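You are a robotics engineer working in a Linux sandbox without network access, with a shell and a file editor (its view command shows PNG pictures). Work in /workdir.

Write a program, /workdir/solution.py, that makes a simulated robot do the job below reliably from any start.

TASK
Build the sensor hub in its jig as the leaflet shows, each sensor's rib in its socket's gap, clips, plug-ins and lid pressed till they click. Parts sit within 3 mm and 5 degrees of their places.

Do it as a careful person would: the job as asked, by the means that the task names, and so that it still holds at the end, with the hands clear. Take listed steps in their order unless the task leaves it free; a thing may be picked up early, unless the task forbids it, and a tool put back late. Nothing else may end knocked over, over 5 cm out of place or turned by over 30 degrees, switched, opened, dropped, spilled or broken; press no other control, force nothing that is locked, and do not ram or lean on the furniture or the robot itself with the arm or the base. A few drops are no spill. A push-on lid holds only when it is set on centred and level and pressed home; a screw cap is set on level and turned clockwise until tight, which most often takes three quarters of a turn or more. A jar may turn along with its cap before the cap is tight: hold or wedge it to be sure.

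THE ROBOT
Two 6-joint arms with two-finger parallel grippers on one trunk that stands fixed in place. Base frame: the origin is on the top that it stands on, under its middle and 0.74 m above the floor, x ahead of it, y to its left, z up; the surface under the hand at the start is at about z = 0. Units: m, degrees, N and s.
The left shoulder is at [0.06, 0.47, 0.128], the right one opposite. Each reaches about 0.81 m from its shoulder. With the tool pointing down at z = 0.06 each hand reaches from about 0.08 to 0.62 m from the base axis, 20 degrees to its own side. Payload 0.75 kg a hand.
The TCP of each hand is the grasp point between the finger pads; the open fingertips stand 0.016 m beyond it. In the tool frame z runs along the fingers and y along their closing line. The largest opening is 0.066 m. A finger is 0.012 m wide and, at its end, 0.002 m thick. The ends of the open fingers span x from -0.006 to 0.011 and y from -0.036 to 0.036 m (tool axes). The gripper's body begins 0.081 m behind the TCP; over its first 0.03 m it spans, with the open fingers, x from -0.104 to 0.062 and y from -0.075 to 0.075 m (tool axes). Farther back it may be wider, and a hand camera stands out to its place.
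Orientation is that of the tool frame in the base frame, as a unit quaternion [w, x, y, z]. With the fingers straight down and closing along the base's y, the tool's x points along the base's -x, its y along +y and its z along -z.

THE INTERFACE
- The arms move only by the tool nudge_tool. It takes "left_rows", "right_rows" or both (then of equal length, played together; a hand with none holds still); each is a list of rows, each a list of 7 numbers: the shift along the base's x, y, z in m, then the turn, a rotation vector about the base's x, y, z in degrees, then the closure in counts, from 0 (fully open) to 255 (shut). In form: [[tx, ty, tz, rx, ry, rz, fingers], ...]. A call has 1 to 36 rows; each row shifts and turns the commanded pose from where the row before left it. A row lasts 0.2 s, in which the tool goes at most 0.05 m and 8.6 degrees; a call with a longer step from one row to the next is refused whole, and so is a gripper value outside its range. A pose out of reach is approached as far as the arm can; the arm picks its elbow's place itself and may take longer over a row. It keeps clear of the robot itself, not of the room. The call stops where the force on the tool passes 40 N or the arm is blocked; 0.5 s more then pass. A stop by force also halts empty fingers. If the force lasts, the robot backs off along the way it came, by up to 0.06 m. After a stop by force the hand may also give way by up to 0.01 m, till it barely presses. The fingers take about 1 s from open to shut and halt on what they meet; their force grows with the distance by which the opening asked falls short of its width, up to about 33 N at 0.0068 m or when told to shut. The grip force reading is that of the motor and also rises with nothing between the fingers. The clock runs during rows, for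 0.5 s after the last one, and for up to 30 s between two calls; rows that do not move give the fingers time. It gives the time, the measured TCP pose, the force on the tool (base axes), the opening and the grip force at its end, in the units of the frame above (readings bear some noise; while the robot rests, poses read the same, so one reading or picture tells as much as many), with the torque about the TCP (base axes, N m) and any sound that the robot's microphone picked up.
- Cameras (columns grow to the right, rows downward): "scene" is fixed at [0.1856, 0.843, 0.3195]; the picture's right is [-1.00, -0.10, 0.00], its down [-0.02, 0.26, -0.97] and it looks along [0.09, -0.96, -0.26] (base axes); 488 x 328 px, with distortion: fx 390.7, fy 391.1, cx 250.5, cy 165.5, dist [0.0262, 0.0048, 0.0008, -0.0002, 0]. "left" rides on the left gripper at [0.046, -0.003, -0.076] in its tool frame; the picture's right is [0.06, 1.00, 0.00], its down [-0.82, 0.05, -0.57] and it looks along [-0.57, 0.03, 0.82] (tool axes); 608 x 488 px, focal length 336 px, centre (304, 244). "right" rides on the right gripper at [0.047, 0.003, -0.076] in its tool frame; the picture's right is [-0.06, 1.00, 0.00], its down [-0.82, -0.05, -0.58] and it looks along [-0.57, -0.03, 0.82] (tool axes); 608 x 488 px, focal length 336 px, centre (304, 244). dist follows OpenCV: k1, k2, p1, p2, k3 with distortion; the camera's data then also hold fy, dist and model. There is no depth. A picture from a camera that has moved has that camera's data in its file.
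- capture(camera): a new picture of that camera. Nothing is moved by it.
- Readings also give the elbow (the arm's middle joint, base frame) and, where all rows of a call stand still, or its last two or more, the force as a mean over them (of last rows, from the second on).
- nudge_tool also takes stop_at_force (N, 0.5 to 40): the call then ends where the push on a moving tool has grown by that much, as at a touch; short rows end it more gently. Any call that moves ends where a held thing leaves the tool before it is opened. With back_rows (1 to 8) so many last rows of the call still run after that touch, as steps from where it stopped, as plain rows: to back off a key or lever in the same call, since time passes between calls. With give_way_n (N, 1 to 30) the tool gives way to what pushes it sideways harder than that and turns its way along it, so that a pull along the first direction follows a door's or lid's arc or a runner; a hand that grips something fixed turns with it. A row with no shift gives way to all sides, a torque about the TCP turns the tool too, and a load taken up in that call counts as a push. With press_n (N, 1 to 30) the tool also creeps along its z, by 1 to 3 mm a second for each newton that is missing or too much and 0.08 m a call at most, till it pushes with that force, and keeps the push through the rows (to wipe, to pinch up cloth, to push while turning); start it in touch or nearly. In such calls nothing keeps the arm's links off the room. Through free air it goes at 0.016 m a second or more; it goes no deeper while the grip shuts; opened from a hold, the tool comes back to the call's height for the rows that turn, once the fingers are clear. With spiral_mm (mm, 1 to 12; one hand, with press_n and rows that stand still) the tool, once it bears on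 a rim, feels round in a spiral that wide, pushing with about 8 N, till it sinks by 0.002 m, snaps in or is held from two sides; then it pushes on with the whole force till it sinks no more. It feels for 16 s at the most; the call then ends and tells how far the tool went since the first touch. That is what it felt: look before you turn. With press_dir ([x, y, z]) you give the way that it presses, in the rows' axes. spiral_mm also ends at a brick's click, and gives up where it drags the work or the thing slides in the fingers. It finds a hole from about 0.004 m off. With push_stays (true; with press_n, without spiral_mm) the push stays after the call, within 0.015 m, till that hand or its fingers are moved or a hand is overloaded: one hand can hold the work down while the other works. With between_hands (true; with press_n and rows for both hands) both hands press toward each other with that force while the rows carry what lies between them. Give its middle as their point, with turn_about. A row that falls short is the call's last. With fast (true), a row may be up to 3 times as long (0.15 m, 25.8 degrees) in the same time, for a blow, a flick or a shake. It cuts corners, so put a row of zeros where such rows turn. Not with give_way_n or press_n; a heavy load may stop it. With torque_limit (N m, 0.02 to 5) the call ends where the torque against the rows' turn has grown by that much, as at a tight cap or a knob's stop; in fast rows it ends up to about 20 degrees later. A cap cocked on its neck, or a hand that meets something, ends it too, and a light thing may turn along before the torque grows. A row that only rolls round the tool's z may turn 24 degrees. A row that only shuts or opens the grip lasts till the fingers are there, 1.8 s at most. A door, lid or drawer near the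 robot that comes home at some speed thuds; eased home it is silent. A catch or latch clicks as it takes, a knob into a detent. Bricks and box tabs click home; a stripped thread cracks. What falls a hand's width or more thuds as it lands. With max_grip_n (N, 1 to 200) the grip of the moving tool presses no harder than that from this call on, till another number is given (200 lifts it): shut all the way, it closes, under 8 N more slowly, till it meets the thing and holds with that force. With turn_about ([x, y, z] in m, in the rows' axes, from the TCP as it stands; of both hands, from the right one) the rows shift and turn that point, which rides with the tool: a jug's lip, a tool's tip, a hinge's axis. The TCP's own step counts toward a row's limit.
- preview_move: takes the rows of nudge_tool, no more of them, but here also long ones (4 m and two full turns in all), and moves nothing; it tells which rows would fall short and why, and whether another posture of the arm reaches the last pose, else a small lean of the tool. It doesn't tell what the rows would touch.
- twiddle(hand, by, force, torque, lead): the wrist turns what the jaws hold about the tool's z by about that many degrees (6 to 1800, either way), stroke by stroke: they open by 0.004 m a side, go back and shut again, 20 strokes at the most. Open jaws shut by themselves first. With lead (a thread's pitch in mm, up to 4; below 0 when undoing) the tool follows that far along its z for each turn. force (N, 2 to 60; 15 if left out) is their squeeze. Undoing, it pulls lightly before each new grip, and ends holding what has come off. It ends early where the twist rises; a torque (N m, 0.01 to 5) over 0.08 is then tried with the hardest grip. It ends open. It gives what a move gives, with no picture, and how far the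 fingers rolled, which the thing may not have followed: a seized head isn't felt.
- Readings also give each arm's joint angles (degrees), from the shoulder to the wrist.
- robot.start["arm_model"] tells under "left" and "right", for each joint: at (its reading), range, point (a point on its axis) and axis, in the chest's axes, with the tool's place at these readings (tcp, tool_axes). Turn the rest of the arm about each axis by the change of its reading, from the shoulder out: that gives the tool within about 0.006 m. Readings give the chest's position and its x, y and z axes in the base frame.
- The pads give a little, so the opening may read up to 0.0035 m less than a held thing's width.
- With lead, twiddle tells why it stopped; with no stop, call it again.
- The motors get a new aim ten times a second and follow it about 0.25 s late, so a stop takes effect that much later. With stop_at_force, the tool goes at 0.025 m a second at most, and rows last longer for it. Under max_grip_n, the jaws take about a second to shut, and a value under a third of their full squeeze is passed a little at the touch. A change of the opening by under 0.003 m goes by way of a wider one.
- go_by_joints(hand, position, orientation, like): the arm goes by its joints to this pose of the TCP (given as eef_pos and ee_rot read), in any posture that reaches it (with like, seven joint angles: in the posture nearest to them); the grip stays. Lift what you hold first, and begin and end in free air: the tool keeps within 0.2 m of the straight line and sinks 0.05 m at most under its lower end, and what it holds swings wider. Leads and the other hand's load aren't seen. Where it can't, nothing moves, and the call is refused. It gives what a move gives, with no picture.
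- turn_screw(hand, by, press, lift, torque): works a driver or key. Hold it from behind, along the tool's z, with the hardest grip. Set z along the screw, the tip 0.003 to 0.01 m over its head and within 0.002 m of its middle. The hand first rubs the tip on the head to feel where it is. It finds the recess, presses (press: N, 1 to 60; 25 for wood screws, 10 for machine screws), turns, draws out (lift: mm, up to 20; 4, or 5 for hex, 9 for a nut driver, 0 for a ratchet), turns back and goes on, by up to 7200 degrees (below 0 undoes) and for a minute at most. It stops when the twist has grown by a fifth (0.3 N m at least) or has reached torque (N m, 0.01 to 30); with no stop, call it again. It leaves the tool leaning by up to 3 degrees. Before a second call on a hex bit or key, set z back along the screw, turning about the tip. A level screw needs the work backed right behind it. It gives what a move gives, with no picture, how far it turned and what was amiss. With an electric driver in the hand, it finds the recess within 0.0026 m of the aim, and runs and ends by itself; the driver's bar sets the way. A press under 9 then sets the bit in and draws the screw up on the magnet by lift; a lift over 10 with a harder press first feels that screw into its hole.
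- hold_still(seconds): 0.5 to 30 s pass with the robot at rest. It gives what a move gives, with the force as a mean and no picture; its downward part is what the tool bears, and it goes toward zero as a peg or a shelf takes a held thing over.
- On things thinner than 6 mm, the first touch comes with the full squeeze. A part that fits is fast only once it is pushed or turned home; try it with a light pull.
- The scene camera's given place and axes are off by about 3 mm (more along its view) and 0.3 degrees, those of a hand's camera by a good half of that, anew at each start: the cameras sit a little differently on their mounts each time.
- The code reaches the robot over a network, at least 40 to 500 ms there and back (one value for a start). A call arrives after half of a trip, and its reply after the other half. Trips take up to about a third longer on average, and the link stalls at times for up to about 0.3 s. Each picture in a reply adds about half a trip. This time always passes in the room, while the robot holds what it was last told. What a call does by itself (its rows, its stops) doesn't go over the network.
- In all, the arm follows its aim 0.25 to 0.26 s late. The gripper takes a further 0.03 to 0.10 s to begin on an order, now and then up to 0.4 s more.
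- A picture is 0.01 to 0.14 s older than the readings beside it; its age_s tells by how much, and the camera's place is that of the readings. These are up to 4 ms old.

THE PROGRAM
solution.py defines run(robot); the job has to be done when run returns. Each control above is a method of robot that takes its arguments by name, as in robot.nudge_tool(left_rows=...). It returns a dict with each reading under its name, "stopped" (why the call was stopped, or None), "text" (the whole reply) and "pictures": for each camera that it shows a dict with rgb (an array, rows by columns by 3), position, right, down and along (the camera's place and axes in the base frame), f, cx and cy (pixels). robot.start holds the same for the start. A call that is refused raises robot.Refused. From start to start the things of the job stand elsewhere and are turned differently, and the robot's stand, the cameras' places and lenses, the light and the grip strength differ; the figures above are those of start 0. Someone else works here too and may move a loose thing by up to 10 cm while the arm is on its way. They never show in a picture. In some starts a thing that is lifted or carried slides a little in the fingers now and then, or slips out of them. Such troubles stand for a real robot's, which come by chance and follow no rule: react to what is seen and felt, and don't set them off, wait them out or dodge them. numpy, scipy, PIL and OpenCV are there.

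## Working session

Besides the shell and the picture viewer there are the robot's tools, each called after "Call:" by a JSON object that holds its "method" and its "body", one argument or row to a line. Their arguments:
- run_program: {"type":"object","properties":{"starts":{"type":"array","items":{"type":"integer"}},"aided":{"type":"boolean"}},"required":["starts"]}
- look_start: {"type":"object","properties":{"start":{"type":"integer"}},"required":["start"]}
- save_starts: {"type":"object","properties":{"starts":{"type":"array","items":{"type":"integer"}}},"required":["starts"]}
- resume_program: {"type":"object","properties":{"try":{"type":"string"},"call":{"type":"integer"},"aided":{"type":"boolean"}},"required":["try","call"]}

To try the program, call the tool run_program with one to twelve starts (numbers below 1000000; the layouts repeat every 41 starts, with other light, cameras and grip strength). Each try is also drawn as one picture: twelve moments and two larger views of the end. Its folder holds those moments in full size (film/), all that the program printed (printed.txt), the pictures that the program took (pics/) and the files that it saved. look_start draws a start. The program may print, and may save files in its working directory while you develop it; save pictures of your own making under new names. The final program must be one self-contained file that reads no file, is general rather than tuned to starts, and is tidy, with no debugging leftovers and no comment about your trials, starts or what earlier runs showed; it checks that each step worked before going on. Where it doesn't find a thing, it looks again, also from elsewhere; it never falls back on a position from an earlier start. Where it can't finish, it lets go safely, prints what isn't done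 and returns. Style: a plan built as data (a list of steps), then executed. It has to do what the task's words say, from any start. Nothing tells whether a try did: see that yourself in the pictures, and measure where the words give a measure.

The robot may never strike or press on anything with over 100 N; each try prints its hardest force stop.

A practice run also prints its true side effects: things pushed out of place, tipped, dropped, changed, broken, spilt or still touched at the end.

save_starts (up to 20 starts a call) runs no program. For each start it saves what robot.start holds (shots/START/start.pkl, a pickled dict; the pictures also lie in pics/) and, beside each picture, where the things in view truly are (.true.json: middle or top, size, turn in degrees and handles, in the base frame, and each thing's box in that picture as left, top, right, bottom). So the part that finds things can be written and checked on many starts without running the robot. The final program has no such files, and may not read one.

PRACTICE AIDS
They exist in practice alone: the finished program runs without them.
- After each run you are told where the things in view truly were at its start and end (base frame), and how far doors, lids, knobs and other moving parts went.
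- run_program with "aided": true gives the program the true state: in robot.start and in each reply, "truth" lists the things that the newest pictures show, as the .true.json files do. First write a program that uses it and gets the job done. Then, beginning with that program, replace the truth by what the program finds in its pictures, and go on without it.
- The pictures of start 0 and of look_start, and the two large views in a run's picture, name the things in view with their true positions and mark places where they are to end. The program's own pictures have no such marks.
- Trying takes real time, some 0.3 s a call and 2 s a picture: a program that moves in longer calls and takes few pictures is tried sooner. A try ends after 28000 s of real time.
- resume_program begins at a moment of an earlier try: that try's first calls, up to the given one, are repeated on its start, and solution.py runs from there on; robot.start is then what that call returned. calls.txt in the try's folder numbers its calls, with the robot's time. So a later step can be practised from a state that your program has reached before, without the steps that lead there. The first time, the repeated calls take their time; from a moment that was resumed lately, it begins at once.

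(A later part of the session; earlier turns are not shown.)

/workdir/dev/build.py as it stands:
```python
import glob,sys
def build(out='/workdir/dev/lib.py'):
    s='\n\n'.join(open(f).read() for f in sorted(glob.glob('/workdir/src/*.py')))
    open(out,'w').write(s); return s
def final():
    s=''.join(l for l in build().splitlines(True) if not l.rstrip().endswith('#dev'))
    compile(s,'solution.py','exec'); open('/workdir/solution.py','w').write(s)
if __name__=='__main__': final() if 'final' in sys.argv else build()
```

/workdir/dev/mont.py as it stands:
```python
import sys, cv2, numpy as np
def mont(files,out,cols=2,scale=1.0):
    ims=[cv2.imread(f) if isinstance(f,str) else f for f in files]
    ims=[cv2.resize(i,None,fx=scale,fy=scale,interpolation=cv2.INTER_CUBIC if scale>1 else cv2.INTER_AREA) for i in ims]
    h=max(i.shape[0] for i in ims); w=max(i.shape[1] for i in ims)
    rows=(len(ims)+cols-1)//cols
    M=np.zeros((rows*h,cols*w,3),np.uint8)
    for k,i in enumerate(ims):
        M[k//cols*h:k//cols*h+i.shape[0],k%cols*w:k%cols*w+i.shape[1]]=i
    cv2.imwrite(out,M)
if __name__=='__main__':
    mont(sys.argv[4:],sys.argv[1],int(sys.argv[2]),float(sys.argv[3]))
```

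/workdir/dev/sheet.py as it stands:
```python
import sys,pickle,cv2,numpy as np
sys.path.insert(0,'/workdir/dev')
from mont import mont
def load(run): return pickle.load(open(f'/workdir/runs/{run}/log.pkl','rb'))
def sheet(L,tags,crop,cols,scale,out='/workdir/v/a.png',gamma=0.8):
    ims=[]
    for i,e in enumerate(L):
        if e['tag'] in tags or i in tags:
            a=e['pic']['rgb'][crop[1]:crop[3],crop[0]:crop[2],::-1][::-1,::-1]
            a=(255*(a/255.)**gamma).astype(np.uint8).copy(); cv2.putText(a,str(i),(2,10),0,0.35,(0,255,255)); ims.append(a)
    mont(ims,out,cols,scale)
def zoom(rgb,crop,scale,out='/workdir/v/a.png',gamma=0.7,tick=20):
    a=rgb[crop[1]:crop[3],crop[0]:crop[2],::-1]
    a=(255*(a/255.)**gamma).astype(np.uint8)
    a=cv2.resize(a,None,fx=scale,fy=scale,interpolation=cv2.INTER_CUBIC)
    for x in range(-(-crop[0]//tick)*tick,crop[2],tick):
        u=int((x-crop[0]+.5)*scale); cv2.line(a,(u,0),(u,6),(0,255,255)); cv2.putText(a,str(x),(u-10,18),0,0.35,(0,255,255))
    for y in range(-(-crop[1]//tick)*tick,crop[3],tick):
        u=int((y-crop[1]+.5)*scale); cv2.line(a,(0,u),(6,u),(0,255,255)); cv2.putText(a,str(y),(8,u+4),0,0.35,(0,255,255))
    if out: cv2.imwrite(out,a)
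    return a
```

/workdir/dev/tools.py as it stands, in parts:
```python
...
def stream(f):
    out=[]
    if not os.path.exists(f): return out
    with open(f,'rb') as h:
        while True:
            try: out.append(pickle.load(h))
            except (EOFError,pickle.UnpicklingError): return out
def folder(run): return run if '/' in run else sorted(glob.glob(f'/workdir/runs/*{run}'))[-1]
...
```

Call:
{"method": "run_program", "body": {
  "starts": [205,246,212,250,213,214,215,216,217,218,219,220],
  "aided": true
}}

```text
start 205: the program ran to its end; ended at 1425 s after 1022 calls; force stops 0; side effects: none; picture: runs/024_start205/film.png
truly, at the start (base frame, m): hub board middle [0.473, 0.21, 0.012], turned -97.0 degrees; white spacer middle [0.316, 0.236, 0.011], turned 159.0 degrees; white spacer middle [0.458, 0.099, 0.007], turned 122.0 degrees; white spacer middle [0.416, 0.028, 0.007], turned 149.0 degrees; yellow board clip middle [0.436, 0.322, 0.007], turned 25.0 degrees; yellow board clip middle [0.196, 0.263, 0.011], turned 38.0 degrees; yellow board clip middle [0.393, 0.143, 0.007], turned -175.0 degrees; yellow board clip middle [0.118, -0.005, 0.007], turned -161.0 degrees; flex sensor middle [0.646, -0.157, 0.018], turned -137.0 degrees; flex sensor middle [0.218, -0.385, 0.018], turned 150.0 degrees; flex sensor middle [0.538, -0.251, 0.018], turned 43.0 degrees; flex sensor middle [0.363, -0.148, 0.018], turned 97.0 degrees; blue relay middle [0.415, -0.048, 0.012], turned -120.0 degrees; blue relay middle [0.484, -0.021, 0.012], turned 95.0 degrees; green terminal block middle [0.27, -0.429, 0.01], turned 126.0 degrees; red fuse middle [0.184, -0.391, 0.002], turned 98.0 degrees
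truly, at the end (base frame, m): hub board middle [0.295, -0.001, 0.039], turned -90.0 degrees; yellow board clip middle [0.33, -0.057, 0.036], turned 112.0 degrees; yellow board clip middle [0.258, -0.047, 0.036], turned -132.0 degrees; flex sensor middle [0.293, 0.038, 0.047], turned -90.0 degrees; blue relay middle [0.327, 0.029, 0.042], turned -91.0 degrees; green terminal block middle [0.263, 0.019, 0.038], turned 90.0 degrees; hub lid middle [0.294, -0.001, 0.047], turned -90.0 degrees; spacer tray middle [0.252, 0.298, 0.005], turned -83.0 degrees; plug-in tray middle [0.205, -0.257, 0.005], turned -81.0 degrees
Trying again: stopped in row 9 (right hand): the held thing left the tool; the commanded pose is now the measured one
The hub is built.

start 246: the program ran to its end; ended at 1828 s after 1125 calls; force stops 0; side effects: none; picture: runs/024_start246/film.png
truly, at the start (base frame, m): hub board middle [0.473, 0.21, 0.012], turned -97.0 degrees; white spacer middle [0.316, 0.236, 0.011], turned 159.0 degrees; white spacer middle [0.275, 0.366, 0.011], turned -108.0 degrees; white spacer middle [0.458, 0.099, 0.007], turned 122.0 degrees; white spacer middle [0.416, 0.029, 0.007], turned 149.0 degrees; yellow board clip middle [0.436, 0.322, 0.007], turned 25.0 degrees; yellow board clip middle [0.393, 0.143, 0.007], turned -175.0 degrees; yellow board clip middle [0.118, -0.005, 0.007], turned -161.0 degrees; flex sensor middle [0.646, -0.157, 0.018], turned -137.0 degrees; flex sensor middle [0.218, -0.385, 0.018], turned 150.0 degrees; flex sensor middle [0.538, -0.251, 0.018], turned 43.0 degrees; flex sensor middle [0.363, -0.148, 0.018], turned 97.0 degrees; blue relay middle [0.415, -0.048, 0.012], turned -120.0 degrees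; blue relay middle [0.484, -0.021, 0.012], turned 95.0 degrees; green terminal block middle [0.27, -0.429, 0.01], turned 126.0 degrees; hub lid middle [0.455, -0.225, 0.033], turned -90.0 degrees
truly, at the end (base frame, m): hub board middle [0.294, -0.001, 0.039], turned -90.0 degrees; yellow board clip middle [0.331, -0.056, 0.036], turned 148.0 degrees; flex sensor middle [0.293, -0.014, 0.047], turned -90.0 degrees; flex sensor middle [0.293, 0.038, 0.047], turned -90.0 degrees; blue relay middle [0.326, 0.029, 0.042], turned -89.0 degrees; blue relay middle [0.326, -0.031, 0.042], turned 91.0 degrees; green terminal block middle [0.262, 0.019, 0.038], turned 91.0 degrees; hub lid middle [0.295, 0.0, 0.047], turned -90.0 degrees; spacer tray middle [0.252, 0.298, 0.005], turned -83.0 degrees; plug-in tray middle [0.205, -0.258, 0.005], turned -81.0 degrees
Trying again: the relay will not go in
Trying again: the lid is not where it was
The hub is built.

start 212: the program ran to its end; ended at 1168 s after 675 calls; force stops 0; side effects: none; picture: runs/024_start212/film.png
truly, at the start (base frame, m): hub board middle [0.495, 0.336, 0.012], turned 122.0 degrees; white spacer middle [0.339, 0.252, 0.011], turned -25.0 degrees; white spacer middle [0.426, 0.034, 0.007], turned -145.0 degrees; white spacer middle [0.155, 0.353, 0.007], turned 108.0 degrees; white spacer middle [0.512, 0.111, 0.007], turned 115.0 degrees; yellow board clip middle [0.17, 0.211, 0.007], turned 17.0 degrees; yellow board clip middle [0.459, 0.219, 0.007], turned -69.0 degrees; yellow board clip middle [0.16, 0.267, 0.007], turned -115.0 degrees; yellow board clip middle [0.41, 0.113, 0.007], turned 134.0 degrees; flex sensor middle [0.314, -0.123, 0.018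], turned -11.0 degrees; flex sensor middle [0.09, -0.038, 0.018], turned 43.0 degrees; flex sensor middle [0.379, -0.409, 0.018], turned -141.0 degrees; flex sensor middle [0.124, -0.351, 0.018], turned -87.0 degrees; blue relay middle [0.186, 0.062, 0.012], turned 9.0 degrees; blue relay middle [0.414, -0.004, 0.012], turned 26.0 degrees; green terminal block middle [0.437, -0.37, 0.01], turned -46.0 degrees
truly, at the end (base frame, m): hub board middle [0.294, 0.0, 0.039], turned -90.0 degrees; yellow board clip middle [0.331, -0.056, 0.036], turned -120.0 degrees; yellow board clip middle [0.33, 0.056, 0.036], turned -135.0 degrees; yellow board clip middle [0.258, 0.056, 0.036], turned 118.0 degrees; flex sensor middle [0.293, 0.039, 0.047], turned -90.0 degrees; blue relay middle [0.326, 0.03, 0.041], turned -90.0 degrees; blue relay middle [0.326, -0.03, 0.041], turned 90.0 degrees; green terminal block middle [0.262, 0.02, 0.038], turned 90.0 degrees; hub lid middle [0.294, 0.0, 0.047], turned -90.0 degrees; spacer tray middle [0.29, 0.265, 0.005], turned -90.0 degrees; plug-in tray middle [0.29, -0.265, 0.005], turned -90.0 degrees
The hub is built.

start 250: the program ran to its end; ended at 1329 s after 793 calls; force stops 0; side effects: none; picture: runs/024_start250/film.png
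truly, at the start (base frame, m): hub board middle [0.396, 0.291, 0.012], turned -83.0 degrees; white spacer middle [0.231, 0.37, 0.011], turned 65.0 degrees; white spacer middle [0.331, 0.192, 0.007], turned -128.0 degrees; white spacer middle [0.36, 0.081, 0.007], turned -120.0 degrees; yellow board clip middle [0.102, 0.25, 0.007], turned -82.0 degrees; yellow board clip middle [0.418, 0.063, 0.007], turned -84.0 degrees; yellow board clip middle [0.396, 0.134, 0.007], turned 103.0 degrees; yellow board clip middle [0.352, 0.123, 0.007], turned -113.0 degrees; flex sensor middle [0.324, -0.236, 0.018], turned 158.0 degrees; flex sensor middle [0.372, -0.196, 0.018], turned 39.0 degrees; flex sensor middle [0.434, -0.078, 0.018], turned -27.0 degrees; blue relay middle [0.372, 0.17, 0.012], turned -58.0 degrees; blue relay middle [0.136, -0.063, 0.012], turned 8.0 degrees; green terminal block middle [0.187, -0.283, 0.014], turned 63.0 degrees; red fuse middle [0.357, 0.0, 0.002], turned 119.0 degrees; hub lid middle [0.416, -0.33, 0.033], turned 94.0 degrees
truly, at the end (base frame, m): hub board middle [0.245, 0.0, 0.039], turned -90.0 degrees; white spacer middle [0.209, 0.056, 0.021], turned -74.0 degrees; yellow board clip middle [0.208, 0.055, 0.036], turned -56.0 degrees; yellow board clip middle [0.28, 0.055, 0.036], turned -112.0 degrees; yellow board clip middle [0.28, -0.057, 0.036], turned 50.0 degrees; yellow board clip middle [0.208, -0.047, 0.036], turned -136.0 degrees; flex sensor middle [0.244, -0.039, 0.047], turned -90.0 degrees; flex sensor middle [0.244, 0.039, 0.047], turned -90.0 degrees; blue relay middle [0.277, 0.03, 0.041], turned -90.0 degrees; blue relay middle [0.277, -0.03, 0.041], turned 90.0 degrees; red fuse middle [0.213, -0.018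, 0.038], turned 89.0 degrees; hub lid middle [0.244, -0.001, 0.047], turned 90.0 degrees; plug-in tray middle [0.24, -0.265, 0.005], turned -90.0 degrees; spacer tray middle [0.24, 0.265, 0.005], turned -90.0 degrees
The hub is built.

start 213: the program ran to its end; ended at 1059 s after 698 calls; force stops 0; side effects: none; picture: runs/024_start213/film.png
truly, at the start (base frame, m): hub board middle [0.412, 0.343, 0.012], turned -167.0 degrees; white spacer middle [-0.002, 0.283, 0.007], turned 88.0 degrees; white spacer middle [0.131, 0.004, 0.007], turned 135.0 degrees; white spacer middle [0.295, 0.26, 0.011], turned -44.0 degrees; white spacer middle [0.226, 0.487, 0.007], turned 135.0 degrees; yellow board clip middle [0.363, 0.093, 0.007], turned 55.0 degrees; yellow board clip middle [0.201, 0.322, 0.011], turned -170.0 degrees; yellow board clip middle [0.148, 0.231, 0.007], turned 125.0 degrees; yellow board clip middle [0.369, 0.252, 0.007], turned -164.0 degrees; flex sensor middle [0.344, 0.207, 0.018], turned 114.0 degrees; flex sensor middle [0.374, 0.047, 0.018], turned 123.0 degrees; flex sensor middle [0.405, -0.301, 0.018], turned 163.0 degrees; flex sensor middle [0.279, -0.118, 0.022], turned 0.0 degrees; blue relay middle [0.077, -0.007, 0.012], turned 110.0 degrees; blue relay middle [0.161, -0.38, 0.012], turned -130.0 degrees; green terminal block middle [0.36, 0.162, 0.01], turned 49.0 degrees
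truly, at the end (base frame, m): hub board middle [0.245, 0.049, 0.039], turned -90.0 degrees; yellow board clip middle [0.209, 0.105, 0.036], turned 44.0 degrees; yellow board clip middle [0.281, -0.007, 0.036], turned 161.0 degrees; yellow board clip middle [0.281, 0.105, 0.036], turned 94.0 degrees; yellow board clip middle [0.209, 0.003, 0.036], turned -176.0 degrees; flex sensor middle [0.244, 0.062, 0.047], turned -90.0 degrees; flex sensor middle [0.244, 0.088, 0.047], turned -90.0 degrees; flex sensor middle [0.244, 0.036, 0.047], turned -90.0 degrees; flex sensor middle [0.244, 0.01, 0.047], turned -90.0 degrees; blue relay middle [0.277, 0.019, 0.041], turned 90.0 degrees; blue relay middle [0.277, 0.079, 0.041], turned 90.0 degrees; green terminal block middle [0.213, 0.069, 0.038], turned 90.0 degrees; red fuse middle [0.213, 0.031, 0.038], turned 91.0 degrees; hub lid middle [0.245, 0.049, 0.047], turned 90.0 degrees; spacer tray middle [0.24, 0.315, 0.005], turned -90.0 degrees; plug-in tray middle [0.24, -0.215, 0.005], turned -90.0 degrees
The hub is built.

start 214: the program ran to its end; ended at 1306 s after 829 calls; force stops 0; side effects: none; picture: runs/024_start214/film.png
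truly, at the start (base frame, m): hub board middle [0.411, 0.046, 0.012], turned -110.0 degrees; white spacer middle [0.106, -0.002, 0.007], turned 169.0 degrees; white spacer middle [0.3, 0.296, 0.011], turned -6.0 degrees; white spacer middle [0.078, 0.255, 0.007], turned -137.0 degrees; white spacer middle [0.144, -0.097, 0.006], turned 95.0 degrees; yellow board clip middle [0.128, 0.324, 0.007], turned -48.0 degrees; yellow board clip middle [0.462, 0.258, 0.007], turned 124.0 degrees; yellow board clip middle [0.426, 0.268, 0.007], turned 60.0 degrees; yellow board clip middle [0.362, 0.228, 0.007], turned -122.0 degrees; flex sensor middle [0.219, -0.492, 0.018], turned 138.0 degrees; flex sensor middle [0.234, -0.246, 0.022], turned 5.0 degrees; flex sensor middle [0.019, -0.259, 0.018], turned -80.0 degrees; flex sensor middle [0.053, -0.181, 0.018], turned -79.0 degrees; blue relay middle [0.228, -0.213, 0.016], turned -10.0 degrees; blue relay middle [0.432, -0.113, 0.012], turned -105.0 degrees; green terminal block middle [0.254, -0.397, 0.014], turned -102.0 degrees
truly, at the end (base frame, m): hub board middle [0.244, -0.05, 0.039], turned -90.0 degrees; yellow board clip middle [0.281, -0.106, 0.036], turned 104.0 degrees; yellow board clip middle [0.209, 0.006, 0.036], turned 96.0 degrees; yellow board clip middle [0.209, -0.096, 0.036], turned -16.0 degrees; yellow board clip middle [0.281, 0.006, 0.036], turned 178.0 degrees; blue relay middle [0.276, -0.02, 0.041], turned -92.0 degrees; hub lid middle [0.245, -0.05, 0.047], turned -90.0 degrees; plug-in tray middle [0.24, -0.314, 0.005], turned -90.0 degrees; spacer tray middle [0.24, 0.215, 0.005], turned -90.0 degrees
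Trying again: the spacer is not where it was
The hub is built.

start 215: the program ran to its end; ended at 1281 s after 757 calls; force stops 0; side effects: none; picture: runs/024_start215/film.png
truly, at the start (base frame, m): hub board middle [0.409, 0.096, 0.012], turned -78.0 degrees; white spacer middle [0.307, 0.358, 0.007], turned 177.0 degrees; white spacer middle [0.121, -0.09, 0.007], turned 38.0 degrees; white spacer middle [0.054, 0.091, 0.007], turned 125.0 degrees; white spacer middle [0.389, 0.24, 0.007], turned -89.0 degrees; yellow board clip middle [0.074, 0.253, 0.007], turned 84.0 degrees; yellow board clip middle [0.126, 0.312, 0.007], turned 151.0 degrees; yellow board clip middle [0.1, 0.141, 0.007], turned -101.0 degrees; yellow board clip middle [0.102, -0.019, 0.007], turned 172.0 degrees; flex sensor middle [0.345, -0.1, 0.018], turned 153.0 degrees; flex sensor middle [0.215, -0.401, 0.022], turned -42.0 degrees; flex sensor middle [0.196, -0.182, 0.018], turned 80.0 degrees; blue relay middle [0.149, -0.258, 0.012], turned 107.0 degrees; blue relay middle [0.449, -0.426, 0.012], turned 77.0 degrees; green terminal block middle [0.225, -0.496, 0.01], turned 22.0 degrees; red fuse middle [0.445, -0.086, 0.002], turned 67.0 degrees
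truly, at the end (base frame, m): hub board middle [0.245, -0.051, 0.039], turned -90.0 degrees; yellow board clip middle [0.281, -0.106, 0.036], turned 3.0 degrees; yellow board clip middle [0.209, -0.096, 0.036], turned -157.0 degrees; flex sensor middle [0.243, -0.038, 0.047], turned -90.0 degrees; flex sensor middle [0.244, -0.09, 0.047], turned -89.0 degrees; flex sensor middle [0.244, -0.064, 0.047], turned -90.0 degrees; green terminal block middle [0.213, -0.031, 0.038], turned 90.0 degrees; hub lid middle [0.245, -0.05, 0.047], turned -90.0 degrees; plug-in tray middle [0.24, -0.315, 0.005], turned -90.0 degrees; spacer tray middle [0.24, 0.215, 0.005], turned -90.0 degrees
Trying again: the spacer is not where it was
The hub is built.

start 216: the program ran to its end; ended at 990 s after 612 calls; force stops 0; side effects: none; picture: runs/024_start216/film.png
truly, at the start (base frame, m): hub board middle [0.454, 0.121, 0.012], turned -17.0 degrees; white spacer middle [0.416, 0.034, 0.007], turned -166.0 degrees; white spacer middle [0.153, 0.218, 0.007], turned -160.0 degrees; white spacer middle [0.39, 0.404, 0.007], turned -98.0 degrees; white spacer middle [0.48, 0.246, 0.007], turned 148.0 degrees; yellow board clip middle [0.129, 0.167, 0.007], turned 69.0 degrees; yellow board clip middle [0.464, 0.369, 0.007], turned -158.0 degrees; yellow board clip middle [0.347, 0.139, 0.007], turned -28.0 degrees; yellow board clip middle [0.188, 0.02, 0.007], turned 173.0 degrees; flex sensor middle [0.239, -0.429, 0.018], turned 78.0 degrees; flex sensor middle [0.408, -0.06, 0.018], turned -99.0 degrees; flex sensor middle [0.263, -0.166, 0.022], turned 170.0 degrees; flex sensor middle [0.313, -0.189, 0.022], turned 37.0 degrees; blue relay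 middle [0.161, -0.233, 0.012], turned -14.0 degrees; blue relay middle [0.324, -0.285, 0.016], turned -141.0 degrees; green terminal block middle [0.091, -0.258, 0.01], turned -4.0 degrees
truly, at the end (base frame, m): hub board middle [0.295, 0.0, 0.039], turned -90.0 degrees; yellow board clip middle [0.331, 0.057, 0.036], turned 52.0 degrees; yellow board clip middle [0.259, -0.046, 0.036], turned 167.0 degrees; yellow board clip middle [0.331, -0.055, 0.036], turned 134.0 degrees; yellow board clip middle [0.259, 0.056, 0.036], turned -169.0 degrees; flex sensor middle [0.294, 0.013, 0.047], turned -90.0 degrees; hub lid middle [0.295, 0.0, 0.047], turned -90.0 degrees; plug-in tray middle [0.29, -0.265, 0.005], turned -90.0 degrees; spacer tray middle [0.29, 0.265, 0.005], turned -90.0 degrees
The hub is built.

start 217: the program ran to its end; ended at 1019 s after 692 calls; force stops 0; side effects: none; picture: runs/024_start217/film.png
truly, at the start (base frame, m): hub board middle [0.47, 0.175, 0.012], turned -73.0 degrees; white spacer middle [0.338, 0.455, 0.007], turned 32.0 degrees; white spacer middle [0.451, 0.305, 0.007], turned -170.0 degrees; white spacer middle [0.272, 0.207, 0.011], turned -172.0 degrees; white spacer middle [0.108, 0.096, 0.007], turned 92.0 degrees; yellow board clip middle [0.138, 0.206, 0.007], turned -14.0 degrees; yellow board clip middle [0.174, 0.264, 0.007], turned -171.0 degrees; yellow board clip middle [0.35, 0.288, 0.011], turned -18.0 degrees; yellow board clip middle [0.299, 0.332, 0.011], turned -92.0 degrees; flex sensor middle [0.442, -0.017, 0.018], turned -87.0 degrees; flex sensor middle [0.442, -0.304, 0.018], turned -145.0 degrees; flex sensor middle [0.387, -0.223, 0.018], turned 174.0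 degrees; blue relay middle [0.325, -0.124, 0.012], turned 172.0 degrees; blue relay middle [0.186, -0.133, 0.012], turned -165.0 degrees; green terminal block middle [0.185, -0.081, 0.01], turned 51.0 degrees; red fuse middle [0.396, -0.181, 0.002], turned -132.0 degrees
truly, at the end (base frame, m): hub board middle [0.295, -0.001, 0.039], turned -90.0 degrees; yellow board clip middle [0.331, -0.056, 0.036], turned -92.0 degrees; yellow board clip middle [0.259, -0.046, 0.036], turned -132.0 degrees; flex sensor middle [0.293, 0.038, 0.047], turned -89.0 degrees; flex sensor middle [0.293, 0.012, 0.047], turned -90.0 degrees; blue relay middle [0.327, -0.03, 0.041], turned -90.0 degrees; blue relay middle [0.326, 0.029, 0.041], turned -90.0 degrees; green terminal block middle [0.263, 0.019, 0.038], turned 90.0 degrees; red fuse middle [0.262, -0.019, 0.039], turned 90.0 degrees; hub lid middle [0.295, 0.0, 0.047], turned 90.0 degrees; plug-in tray middle [0.264, -0.298, 0.005], turned -105.0 degrees; spacer tray middle [0.29, 0.265, 0.005], turned -90.0 degrees
The hub is built.

start 218: the program ran to its end; ended at 1359 s after 722 calls; force stops 0; side effects: none; picture: runs/024_start218/film.png
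truly, at the start (base frame, m): hub board middle [0.403, 0.123, 0.012], turned -97.0 degrees; white spacer middle [0.113, 0.03, 0.007], turned 5.0 degrees; white spacer middle [0.361, -0.098, 0.007], turned -162.0 degrees; white spacer middle [0.151, 0.223, 0.007], turned -48.0 degrees; yellow board clip middle [0.238, 0.099, 0.011], turned -1.0 degrees; yellow board clip middle [0.388, 0.274, 0.007], turned -127.0 degrees; yellow board clip middle [0.097, -0.021, 0.007], turned 48.0 degrees; yellow board clip middle [0.337, 0.357, 0.007], turned -139.0 degrees; flex sensor middle [0.101, -0.099, 0.018], turned 101.0 degrees; flex sensor middle [0.252, -0.484, 0.018], turned 32.0 degrees; flex sensor middle [0.213, -0.187, 0.018], turned -140.0 degrees; flex sensor middle [0.218, -0.247, 0.022], turned -40.0 degrees; blue relay middle [0.366, 0.008, 0.012], turned -23.0 degrees; blue relay middle [0.477, -0.071, 0.012], turned 77.0 degrees; green terminal block middle [0.369, -0.161, 0.01], turned -64.0 degrees; red fuse middle [0.445, -0.135, 0.002], turned -72.0 degrees
truly, at the end (base frame, m): hub board middle [0.245, -0.049, 0.039], turned -90.0 degrees; yellow board clip middle [0.281, -0.106, 0.036], turned 18.0 degrees; yellow board clip middle [0.281, 0.006, 0.036], turned 161.0 degrees; yellow board clip middle [0.209, 0.006, 0.036], turned 177.0 degrees; flex sensor middle [0.244, -0.062, 0.047], turned -90.0 degrees; flex sensor middle [0.244, -0.01, 0.047], turned -90.0 degrees; blue relay middle [0.277, -0.019, 0.041], turned -89.0 degrees; hub lid middle [0.245, -0.05, 0.047], turned -90.0 degrees; plug-in tray middle [0.24, -0.315, 0.005], turned -90.0 degrees; spacer tray middle [0.253, 0.193, 0.005], turned -90.0 degrees
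Trying again: the board has slid too far in the fingers
The hub is built.

start 219: the program ran to its end; ended at 1140 s after 738 calls; force stops 0; side effects: none; picture: runs/024_start219/film.png
truly, at the start (base frame, m): hub board middle [0.406, 0.207, 0.012], turned -88.0 degrees; white spacer middle [0.118, 0.115, 0.007], turned 112.0 degrees; white spacer middle [0.187, 0.411, 0.007], turned -90.0 degrees; white spacer middle [0.336, 0.31, 0.007], turned -89.0 degrees; yellow board clip middle [0.323, 0.205, 0.007], turned -155.0 degrees; yellow board clip middle [0.334, 0.271, 0.007], turned -9.0 degrees; yellow board clip middle [0.418, 0.045, 0.007], turned -46.0 degrees; flex sensor middle [0.432, -0.044, 0.018], turned 179.0 degrees; flex sensor middle [0.086, -0.036, 0.018], turned -85.0 degrees; flex sensor middle [0.319, -0.147, 0.018], turned -177.0 degrees; flex sensor middle [0.239, -0.478, 0.018], turned -133.0 degrees; blue relay middle [0.383, -0.38, 0.012], turned 154.0 degrees; blue relay middle [0.351, 0.029, 0.012], turned -17.0 degrees; green terminal block middle [0.071, -0.253, 0.01], turned -133.0 degrees; red fuse middle [0.191, -0.186, 0.006], turned -31.0 degrees; hub lid middle [0.405, -0.225, 0.033], turned -90.0 degrees
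truly, at the end (base frame, m): hub board middle [0.244, 0.0, 0.039], turned -90.0 degrees; yellow board clip middle [0.281, -0.056, 0.036], turned -52.0 degrees; yellow board clip middle [0.209, -0.047, 0.036], turned -57.0 degrees; flex sensor middle [0.243, 0.039, 0.047], turned -90.0 degrees; flex sensor middle [0.243, 0.013, 0.047], turned -90.0 degrees; flex sensor middle [0.243, -0.013, 0.047], turned -89.0 degrees; blue relay middle [0.276, -0.03, 0.041], turned -89.0 degrees; green terminal block middle [0.212, 0.019, 0.038], turned -90.0 degrees; hub lid middle [0.245, -0.001, 0.047], turned -90.0 degrees; plug-in tray middle [0.246, -0.273, 0.005], turned -86.0 degrees; spacer tray middle [0.24, 0.265, 0.005], turned -90.0 degrees
The hub is built.

start 220: the program ran to its end; ended at 1152 s after 789 calls; force stops 0; side effects: none; picture: runs/024_start220/film.png
truly, at the start (base frame, m): hub board middle [0.407, 0.06, 0.012], turned -62.0 degrees; white spacer middle [0.118, 0.052, 0.007], turned -29.0 degrees; white spacer middle [0.305, 0.236, 0.007], turned 159.0 degrees; white spacer middle [0.277, 0.3, 0.011], turned 176.0 degrees; white spacer middle [0.102, 0.336, 0.007], turned -45.0 degrees; yellow board clip middle [0.029, 0.067, 0.007], turned -38.0 degrees; yellow board clip middle [0.12, -0.058, 0.007], turned -10.0 degrees; yellow board clip middle [0.442, 0.359, 0.007], turned -169.0 degrees; yellow board clip middle [0.227, 0.077, 0.007], turned -123.0 degrees; flex sensor middle [0.429, -0.078, 0.018], turned -89.0 degrees; flex sensor middle [0.09, -0.325, 0.018], turned -160.0 degrees; flex sensor middle [0.365, -0.44, 0.018], turned -173.0 degrees; flex sensor middle [0.276, -0.239, 0.022], turned 80.0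 degrees; blue relay middle [0.12, -0.124, 0.012], turned -124.0 degrees; blue relay middle [0.404, -0.141, 0.012], turned -167.0 degrees; red fuse middle [0.408, -0.255, 0.002], turned -142.0 degrees
truly, at the end (base frame, m): hub board middle [0.245, -0.05, 0.039], turned -90.0 degrees; yellow board clip middle [0.281, -0.106, 0.036], turned -16.0 degrees; yellow board clip middle [0.209, -0.096, 0.036], turned -58.0 degrees; yellow board clip middle [0.209, 0.006, 0.036], turned 151.0 degrees; yellow board clip middle [0.281, 0.006, 0.036], turned -139.0 degrees; flex sensor middle [0.244, -0.011, 0.047], turned -91.0 degrees; blue relay middle [0.277, -0.08, 0.041], turned -89.0 degrees; hub lid middle [0.245, -0.05, 0.047], turned 90.0 degrees; plug-in tray middle [0.24, -0.315, 0.005], turned -90.0 degrees; spacer tray middle [0.226, 0.226, 0.005], turned -90.0 degrees
The hub is built.
```

```bash
cd /workdir; python3 dev/brief.py 024 | cut -c1-900
```

```text
== 024_start205
568 fuse R 16.5 19 [-30 -30] g18 SLID0.445/0.21[-0.9 -0.0 0.0] fuse R D 7.2 19 [48 -40] fuse R D 7.5 19 [-39 50] g18 | d[1.0 0.9 5.1] p2.9 SNAP p-0.3 => 0.749 [-0.1 -0.1 -0.5
894 sensor R D 3.7 10 [30 30] g8.9 | d[-0.0 0.2 0.3] p-0.8 p-0.9 p-1.1 SNAP p-1.2 POP => 0.713 [-0.2 -1.6 -0.5 sensor R D 1.4 10 [-0 -0] SNAP g8.9 => 0.823 [-0.2 -0.0 -0.1
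974 lid R D 0.3 34.3 [-0 -0] g33.4 STOP SETBACK stopped in row 9 (right hand): the held thing left the tool; t lid R D 0.3 34.3 [-0 -0] g33.4 | d[-0.2 0.4 1.8] p1.0 p0.8 SNAP p-0.4 => 0.915 [-0.4 0.0 -0.1
  plain:  sp sp sp sp bo cl cl cl cl re re bl se se se
== 024_start212
  plain:  sp sp sp sp bo cl cl cl cl re re fu2 bl se se se se li
== 024_start213
  plain:  sp sp sp sp bo cl cl cl cl re re fu bl se se se se li
== 024_start214
75 spacer L D 0.7 12.7 [0 -0] SETBACK the spacer is not where it was spacer L D 0.7 12.7 [0 -0] g11.5 | e[-0.2 0.6 19.5] d[-0.4 -0.2 0.0] => 0.836 [-0.3 -0.3 0.1
603 block R D 0.4 14.1 [-0 0] g12.9 SLID0.858/0.859[-0.0 2.6 -0.0] | d[0.4 0.7 4.5] SNAP p0.5 => 0.92 [0.0 0.1 0.0
  plain:  sp sp sp bo cl cl cl cl re re fu se se se se li
== 024_start215
167 spacer R D 0.8 12.7 [0 -0] SETBACK the spacer is not where it was spacer L D 1.7 12.7 [-10 -10] g11.4 | e[-0. 1.5 12.3] d[0.0 1.3 0.4] => 0.703 [0.0 0.5 0.1
269 board L D 0.4 16 [10 10] g15.1 SLID0.655/0.69[0.7 4.6 0.3] | e[-0.4 0.4 5.6] d[-0.1 -0.2 0.7] => 0.792 [-0.0 -0.5 -0.1
  plain:  sp sp sp cl cl cl cl re re fu bl se se se se li
== 024_start216
  plain:  sp sp sp sp bo cl cl cl cl re re fu bl se se se se li
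== 024_start217
  plain:  sp sp sp sp bo cl cl cl cl re re fu bl se se se se li
== 024_start218
228 board L D 0.5 16 [10 10] g15 SLID0.706/0.721[1.3 7.8 -0.2] SETBACK the board has slid too far in the fingers SLID0.714/0.704[1.0 6.2 -0.2] board L D 0.4 16 [10 10] g15 | e[-0. -0.7 8.4] d[0.0 -0.6 2.8] p2.3 p-0.0 => 0.812 [-0.6 0.3 -0.5
  plain:  sp sp sp sp cl cl cl cl re re fu bl se se se se li
== 024_start219
  plain:  sp sp sp sp bo cl cl cl cl re re fu bl se se se se li
== 024_start220
488 relay R D 0.2 15 [0 -0] g13.9 SLID0.689/0.753[-0.0 3.6 0.0] | d[-0.0 1.6 5.0] p4.4 p3.7 SNAP p-0.4 => 0.927 [0.0 -0.3 0.6
612 sensor R D 0.8 20 [-0 -0] g18.7 SLID0.658/0.697[0.0 3.5 -0.0] | d[0.2 0.7 3.9] p0.4 SNAP p-1.4 => 0.73 [-0.1 0.0 -0.1
  plain:  sp sp sp sp bo cl cl cl cl re fu bl se se se li
== 024_start246
545 relay R D 1.4 15 [20 20] g14 | d[-0.6 0.3 3.9] p2.7 p1.3 p1.1 p1.0 p0.9 p0.9 | d[0.2 2.8 6.5] p5.5 p4.3 p3.5 p3.3 p3.3 p3.2 | d[2.3 1.6 7.1] p6.9 p6.2 | d[1.2 1.7 7.9] p6.6 p5.1 | d[0.4 1.7 6.3] p5.9 p5.5 | d[0.6 1.0 6.4] p6.0 p5.2 | d[2.5 0.6 7.9] p7.1 p6.5 | d[0.5 3.4 8.9] p8.9 p8.8 SETBACK the relay will not go in relay R D 0.2 15 [0 -0] g14 SLID0.878/0.836[0.0 3.5 0.0] | d[0.1 0.9 4.3] p3.0 SNAP p0.5 => 0.846 [-0.0 -0.6 0.3
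1086 lid R D 0.3 34.3 [-0 -0] SETBACK the lid is not where it was lid R D 0.3 34.3 [0 -0] g33.5 | d[-0.0 0.4 1.0] p0.4 SNAP p-0.6 => 0.92 [0.0 0.1 -0.0
  plain:  sp sp sp sp bo cl cl cl cl re fu bl se se se se
== 024_start250
541 relay R D 0.3 15 [-0 -0] g13.6 SLID0.814/0.835[0.0 3.6 0.0] | d[0.6 0.7 4.0] p2.7 p1.4 SNAP p-1.8 => 0.922 [-0.1 -0.2 -0.1
673 sensor R D 1.4 10 [-0 -0] g8.8 SLID0.689/0.605[-0.0 4.8 -0.0] | d[0.6 0.9 3.1] p-1.5 SNAP p-2.6 => 0.734 [0.0 -1.7 -0.1
  plain:  sp sp sp sp bo cl cl cl cl re fu bl se se se li
```

```bash
cd /workdir && awk '/CHECKPOINT 545/,/SETBACK/' runs/024_start246/log.txt | grep -v "preview\|miss" | cut -c1-150 | head -70; cat dev/fits.py dev/pics.py
```

```text
CHECKPOINT 545 Step(part='relay', on='board', at=(30, 32, 1.6), entry=5.9, clicks=True)
MOVE relay [483.1  -27.42   0.  ] right direct 1.45 15 [20. 20.]
    c546 t925.5 r743 r 2 [326.2  25.9  89.8] F [-0.3  0.3 -2.5] o 44.9 0.2 
    c547 t929.7 r745 r 16 [486.7 -38.1  62.9] F [3.  3.3 2. ] o 44.9 0.1 
  arrived [ 3.03 -2.67 -3.23]
    c548 view 74
  refit relay 1 0.857 [-0.41  1.24 -0.54  0.18  0.03  0.95]
    c549 t931.8 r747 r 2 [485.5 -38.4  62.4] F [-5.4 -5.2 -0.7] o 26 0 
    c550 t933.9 r747 r 5 [482.7 -24.5  48.8] F [0.1 0.2 2.7] o 26 0.1 
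    c551 t935.4 r748 r 3 [481.5 -28.1  40. ] F [3.  1.8 1.7] o 26 0.1 
    c552 t937.0 r748 r 3 [481.6 -28.   39.4] F [-6.3 -5.4 -0.4] o 26 0 
    c553 t938.5 r749 r 3 [483.5 -26.5  39.9] F [-0.5 -1.1  0.3] o 26 0.1 
    c554 t940.0 r750 r 3 [483.6 -26.6  41.9] F [11.3 10.4 -0.9] o 26 0.1 
    c555 t942.2 r750 r 6 [481.7 -27.1  32.2] F [1.2 0.7 2.5] o 26 0.1 
    c556 t943.7 r751 r 3 [482.2 -27.5  26.1] F [1.6 0.7 1.1] o 26 0.1 
  lowered [-0.65 -0.05 -0.67]
    c557 t945.5 r751 r 4 [482.  -27.8  23.6] F [5.1 4.1 0. ] o 26 0 
    c558 t947.0 r752 r 2 [482.1 -27.7  23.4] F [7.5 6.9 0.5] o 14 22.1 
  gripped 14 15 [-1.38 -0.79 -3.08]
    c559 t948.9 r753 r 4 [481.8 -28.4  38.4] F [ 1.2  1.3 -3.3] o 14 22.5 
    c560 t954.2 r756 r 21 [326.2 -33.3  78.5] F [0.5 1.  1.6] o 14 21.9 
  arrived [0.28 1.84 3.97]
    c561 view 75
  held 0.865 0.88 [-0.22  0.01 -0.   -0.16  0.03  0.19]
  anchor 0.734 628 [-0.34 -0.85 -0.13  0.   -0.02 -0.07]
    c562 t956.5 r759 r 3 [325.2 -34.7  63.7] F [0.9 0.3 2.3] o 14 22 
    c563 t958.1 r760 r 3 [325.4 -36.   62. ] F [0.7 1.  1.9] o 14 22.6 
    c564 view 76
  held 0.933 0.893 [-0.05  0.06 -0.   -0.12 -0.    0.1 ]
  anchor 0.739 618 [-0.52 -0.68 -0.21 -0.07 -0.17 -0.05]
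  hover [0.12 0.08 9.52] [-0.08  0.06 -0.31]
    c565 t960.7 r763 r 5 [324.5 -35.9  56.4] F [0.3 0.8 7.4] o 14 22 
  down [-0.65  0.31  3.96] [ 0.2  -0.36 -0.02]
    c566 t962.5 r766 r 4 [324.5 -35.7  55.2] F [3.  5.9 8.4] o 14 22 
  press5 [-0.52  0.48  2.76]
    c567 t964.2 r768 r 4 [324.2 -36.2  53.8] F [ 1.4  2.7 10.5] o 14 22.4 
  press8 [-0.89 -0.02  1.37]
    c568 t966.0 r771 r 4 [324.1 -36.4  53.6] F [ 5.1  7.1 16.4] o 14 21.5 
  press11 [-1.02 -0.09  1.17]
    c569 t967.8 r774 r 4 [324.  -36.4  53.5] F [ 4.2  7.5 16.6] o 14 22.3 
  press14 [-1.12 -0.13  1.09]
    c570 t969.5 r777 r 4 [323.9 -36.5  53.4] F [ 4.3  7.4 20.1] o 14 22 
  press17 [-1.2  -0.24  0.99]
    c571 t971.2 r780 r 4 [323.9 -36.6  53.3] F [ 6.2 10.1 19.7] o 14 22.1 
  press20 [-1.21 -0.34  0.9 ]
    c572 t973.4 r784 r 6 [323.3 -36.8  60.3] F [ 0.7  2.6 -7.3] o 14 21.3 
    c573 view 77
  held 0.788 0.79 [-0.25  0.07 -0.   -0.12 -0.02  0.11]
  anchor 0.477 685 [ 0.32 -1.06  1.53 -0.04  0.12  0.16]
    c574 t975.6 r788 r 3 [323.1 -36.7  62.2] F [-0.6  0.6 -6.2] o 14 21.8 
    c575 t977.2 r790 r 3 [326.5 -36.6  66.1] F [ 0.   1.5 -2.7] o 14 22.1 
    c576 t978.7 r792 r 3 [329.2 -36.7  69.5] F [ 3.2  5.9 -1.6] o 14 21.9 
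    c577 t980.2 r794 r 3 [326.9 -36.6  65.3] F [ 0.  -0.5  0.6] o 14 22 
  hover [ 0.44  0.28 11.39] [ 0.69  0.28 -0.16]
    c578 t982.3 r796 r 6 [326.5 -34.   60.4] F [0.1 0.1 7. ] o 14 22.6 
  down [0.28 2.84 6.52] [ 0.58 -0.41  0.21]
    c579 t984.1 r798 r 4 [325.7 -34.7  59.5] F [-0.4  0.2  6.3] o 14 22.2 
  press5 [-0.57  2.04  5.54]
    c580 t985.8 r800 r 4 [325.3 -35.5  58.3] F [2.7 2.5 9.8] o 14 21.8 
  press8 [-1.06  1.2   4.37]
    c581 t987.6 r803 r 4 [324.8 -36.1  57.5] F [ 1.1  2.6 12.6] o 14 21.8 
  press11 [-1.61  0.54  3.59]
    c582 t989.3 r806 r 4 [324.7 -36.   57.3] F [ 4.8  7.6 16.3] o 14 22 
  press14 [-1.75  0.58  3.37]
    c583 t991.0 r809 r 4 [324.6 -36.2  57.2] F [ 3.1  7.6 16.8] o 14 22.2 
  press17 [-1.92  0.47  3.3 ]
    c584 t992.8 r812 r 4 [324.5 -36.3  57.1] F [ 5.5  8.3 21. ] o 14 21.8 
  press20 [-2.05  0.4   3.21]
    c585 t994.9 r815 r 6 [324.4 -38.1  63. ] F [-1.1  1.5 -6.9] o 14 22 
    c586 view 78
from tools import *
def sheet(run,tags,names=None,ids=None,size=200,cols=7,pad=.9,limit=35,every=1,out='../v/a.png',pred=None):
    F=[f for f in stream(folder(run)+'/fits.pkl') if f['tag'] in tags and (not names or f['name'] in names) and (not ids or f['ids'][-1] in ids) and (not pred or pred(f))][::every][:limit]
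    _,V=loadrun(run,ids={i for f in F for i in f['ids']})
    ims=[overlay(V[i],[(f['name'],f['pose'])],crop='auto',size=size,pad=pad,text=f"{i} {f['tag']} {f['score']:.2f}") for f in F for i in f['ids'][-2:] if i in V]
    if out: mont(ims,out,cols)
    return ims
if __name__=='__main__': eval('sheet('+sys.argv[1]+')')
from tools import *
def pics(run,ids,scale=.75,cols=3,out='../v/a.png'):
    _,V=loadrun(run,ids=set(ids))
    mont([overlay(V[i],[],scale=scale,text=str(i)) for i in ids],out,cols)
if __name__=='__main__': pics(sys.argv[1],[int(x) for x in sys.argv[2:]])
```

```bash
cd /workdir/dev && grep -n "anchor" ../runs/024_start246/log.txt | sed -n 20,50p | cut -c1-90; python3 pics.py 024_start246 76 77 78 80 84 86
```

```text
621:  anchor 0.729 622 [ 0.42 -0.02  0.31  0.05 -0.01  0.15]
639:  anchor 0.765 748 [ 0.42  0.04  0.13  0.15  0.01 -0.05]
727:  anchor 0.829 501 [ 0.2   0.09  0.47 -0.01  0.32 -0.17]
737:  anchor 0.829 459 [ 0.07  0.03  0.3  -0.07  0.34 -0.13]
751:  anchor 0.804 533 [ 0.23 -0.19  0.02 -0.13  0.32 -0.11]
825:  anchor 0.726 326 [ 0.64 -0.72 -0.1   0.04  0.1  -0.05]
836:  anchor 0.705 300 [ 0.11 -0.41 -0.28  0.2   0.    0.11]
856:  anchor 0.753 387 [ 0.18  0.71  0.13 -0.21  0.27 -0.23]
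881:  anchor 0.796 812 [-0.28  0.53 -0.05  0.08  0.1  -0.09]
889:  anchor 0.766 862 [-0.11  0.44 -0.01  0.01  0.11 -0.1 ]
903:  anchor 0.664 775 [-0.36 -0.05 -0.19 -0.67 -0.2   1.05]
933:  anchor 0.734 628 [-0.34 -0.85 -0.13  0.   -0.02 -0.07]
941:  anchor 0.739 618 [-0.52 -0.68 -0.21 -0.07 -0.17 -0.05]
961:  anchor 0.477 685 [ 0.32 -1.06  1.53 -0.04  0.12  0.16]
988:  anchor 0.465 669 [-0.27 -0.41  0.3   0.03  0.24  0.56]
1007:  anchor 0.463 613 [-0.96  0.44  0.15  0.07 -0.06  0.49]
1026:  anchor 0.52 663 [-0.99 -0.18  0.24 -0.1   0.07  0.58]
1044:  anchor 0.426 582 [-0.4   0.97  0.24 -0.07 -0.07 -0.51]
1063:  anchor 0.471 629 [-0.8  -0.2   0.64  0.01 -0.1   1.23]
1082:  anchor 0.502 658 [-1.48 -0.39  0.09 -0.11 -0.14 -0.02]
1152:  anchor 0.484 682 [ 0.68 -0.91  0.11  0.03 -0.29  0.55]
1163:  anchor 0.666 724 [ 2.16 -1.31  2.03 -0.06 -0.31 -1.21]
1184:  anchor 0.618 900 [ 1.35 -1.28  1.37 -0.24 -0.47 -1.25]
1415:  anchor 0.313 1062 [ 1.15  0.13 -0.65 -0.34 -0.06  1.43]
1426:  anchor 0.338 1096 [ 0.57  0.28 -0.98 -0.18 -0.02  0.73]
1442:  anchor 0.427 1188 [-1.22 -1.06  2.   -0.12 -0.17 -0.88]
1470:  anchor 0.525 738 [-1.8  -1.    0.73 -0.21  0.15 -1.14]
1478:  anchor 0.412 854 [-0.74 -1.09  0.4  -0.02  0.01  0.25]
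1494:  anchor 0.516 1083 [-0.57 -1.51  3.86  0.08 -0.33 -1.29]
1543:  anchor 0.55 865 [-0.8  -0.13 -0.74 -0.06 -0.22 -0.82]
1554:  anchor 0.505 905 [-0.37  1.09  1.28 -1.1   0.33 -0.85]
```

View /workdir/v/a.png

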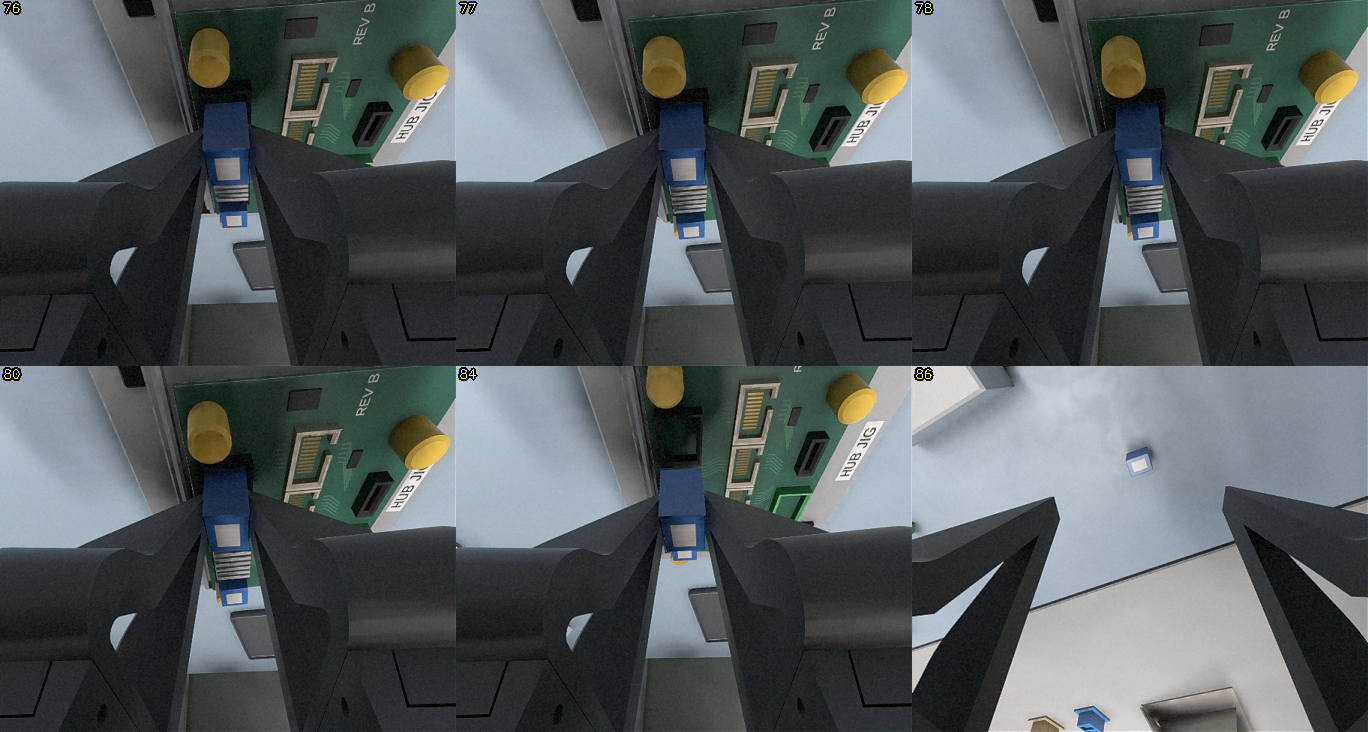

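```bash
cd /workdir/dev && cat > t.py <<'E'
from tools import *
last={}
for e in stream(folder(sys.argv[1])+'/views.pkl'):
    if e['id']<int(sys.argv[2]): continue
    tr=e['truth']; tr=tr['things'] if isinstance(tr,dict) else tr
    for t in tr or []:
        if t['name'] in('hub board','hub base','hub jig','jig'):
            s={k:v for k,v in t.items() if k not in('box','handles','name','size','pixel_box') and 'box' not in k}
            s=str(s)
            if s!=last.get(t['name']): print(e['id'],t['name'],s[:200])
            last[t['name']]=s
E
python3 t.py 024_start246 68; grep -n "anchor" ../runs/024_start246/log.txt | sed -n 50,80p | cut -c1-90
```

```text
68 hub board {'centre': [0.295, 0.001, 0.039], 'yaw': -90.0, 'tilt': 0, 'foot_top_z': [0.027, 0.051]}
68 hub base {'centre': [0.295, 0.0, 0.023], 'yaw': -90.0, 'tilt': 0, 'foot_top_z': [0.008, 0.038]}
69 hub base {'centre': [0.295, 0.001, 0.023], 'yaw': -90.0, 'tilt': 0, 'foot_top_z': [0.008, 0.038]}
73 hub board {'centre': [0.295, 0.0, 0.039], 'yaw': -90.0, 'tilt': 0, 'foot_top_z': [0.027, 0.051]}
77 hub board {'centre': [0.292, -0.001, 0.042], 'yaw': -90.0, 'tilt': 3, 'foot_top_z': [0.028, 0.057]}
78 hub board {'centre': [0.294, -0.002, 0.044], 'yaw': -91.0, 'tilt': 5, 'foot_top_z': [0.028, 0.06]}
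78 hub base {'centre': [0.296, -0.001, 0.028], 'yaw': -91.0, 'tilt': 5, 'foot_top_z': [0.008, 0.048]}
79 hub board {'centre': [0.295, -0.001, 0.045], 'yaw': -91.0, 'tilt': 6, 'foot_top_z': [0.028, 0.061]}
79 hub base {'centre': [0.297, 0.0, 0.029], 'yaw': -91.0, 'tilt': 6, 'foot_top_z': [0.008, 0.049]}
80 hub board {'centre': [0.294, -0.001, 0.043], 'yaw': -91.0, 'tilt': 4, 'foot_top_z': [0.028, 0.058]}
80 hub base {'centre': [0.296, -0.001, 0.027], 'yaw': -91.0, 'tilt': 4, 'foot_top_z': [0.008, 0.045]}
81 hub board {'centre': [0.292, 0.0, 0.046], 'yaw': -90.0, 'tilt': 7, 'foot_top_z': [0.028, 0.063]}
82 hub board {'centre': [0.294, -0.001, 0.044], 'yaw': -90.0, 'tilt': 4, 'foot_top_z': [0.028, 0.059]}
83 hub board {'centre': [0.296, -0.002, 0.045], 'yaw': -91.0, 'tilt': 6, 'foot_top_z': [0.028, 0.062]}
84 hub board {'centre': [0.297, -0.002, 0.042], 'yaw': -91.0, 'tilt': 2, 'foot_top_z': [0.028, 0.056]}
84 hub base {'centre': [0.298, -0.001, 0.026], 'yaw': -91.0, 'tilt': 2, 'foot_top_z': [0.008, 0.043]}
91 hub board {'centre': [0.297, 0.0, 0.042], 'yaw': -91.0, 'tilt': 2, 'foot_top_z': [0.028, 0.056]}
92 hub board {'centre': [0.296, -0.002, 0.042], 'yaw': -91.0, 'tilt': 2, 'foot_top_z': [0.027, 0.056]}
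98 hub board {'centre': [0.297, 0.0, 0.042], 'yaw': -92.0, 'tilt': 2, 'foot_top_z': [0.028, 0.056]}
102 hub board {'centre': [0.295, -0.001, 0.042], 'yaw': -91.0, 'tilt': 2, 'foot_top_z': [0.027, 0.056]}
104 hub base {'centre': [0.297, -0.001, 0.026], 'yaw': -91.0, 'tilt': 2, 'foot_top_z': [0.008, 0.043]}
105 hub board {'centre': [0.295, 0.0, 0.042], 'yaw': -91.0, 'tilt': 2, 'foot_top_z': [0.028, 0.056]}
105 hub base {'centre': [0.296, -0.001, 0.026], 'yaw': -91.0, 'tilt': 2, 'foot_top_z': [0.008, 0.043]}
106 hub board {'centre': [0.295, 0.001, 0.041], 'yaw': -90.0, 'tilt': 2, 'foot_top_z': [0.027, 0.055]}
106 hub base {'centre': [0.295, 0.0, 0.025], 'yaw': -90.0, 'tilt': 2, 'foot_top_z': [0.008, 0.043]}
118 hub board {'centre': [0.294, -0.001, 0.039], 'yaw': -90.0, 'tilt': 0, 'foot_top_z': [0.027, 0.051]}
124 hub base {'centre': [0.295, 0.0, 0.023], 'yaw': -90.0, 'tilt': 0, 'foot_top_z': [0.008, 0.038]}
1554:  anchor 0.505 905 [-0.37  1.09  1.28 -1.1   0.33 -0.85]
1571:  anchor 0.567 826 [-1.04 -0.28 -0.78 -0.87  0.12  0.4 ]
1609:  anchor 0.787 826 [ 0.08 -0.02  2.08  0.04 -0.44 -0.01]
1620:  anchor 0.748 808 [ 0.4   0.19  2.17 -0.1  -0.52  0.07]
1637:  anchor 0.777 838 [ 0.19  0.13  1.98 -0.28 -0.4   0.03]
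1661:  anchor 0.692 772 [ 0.09 -0.11  1.77 -0.05 -0.47 -0.05]
1672:  anchor 0.639 567 [ 0.23 -0.18  1.35 -0.25 -0.54 -0.1 ]
1688:  anchor 0.669 664 [ 0.14 -0.43  0.65  0.1  -0.35 -0.2 ]
1718:  anchor 0.672 756 [ 0.2  -0.55  2.09  0.05 -0.31 -0.06]
1724:  anchor 0.69 741 [ 0.03 -0.28  1.84 -0.32 -0.39 -0.03]
1736:  anchor 0.569 689 [-1.04 -0.63  0.01 -0.08 -0.12  0.02]
1782:  anchor 0 0 [0. 0. 0. 0. 0. 0.]
1793:  anchor 0 0 [0. 0. 0. 0. 0. 0.]
1807:  anchor 0.995 34 [-0.38  0.    0.04  0.01  0.01  0.18]
```

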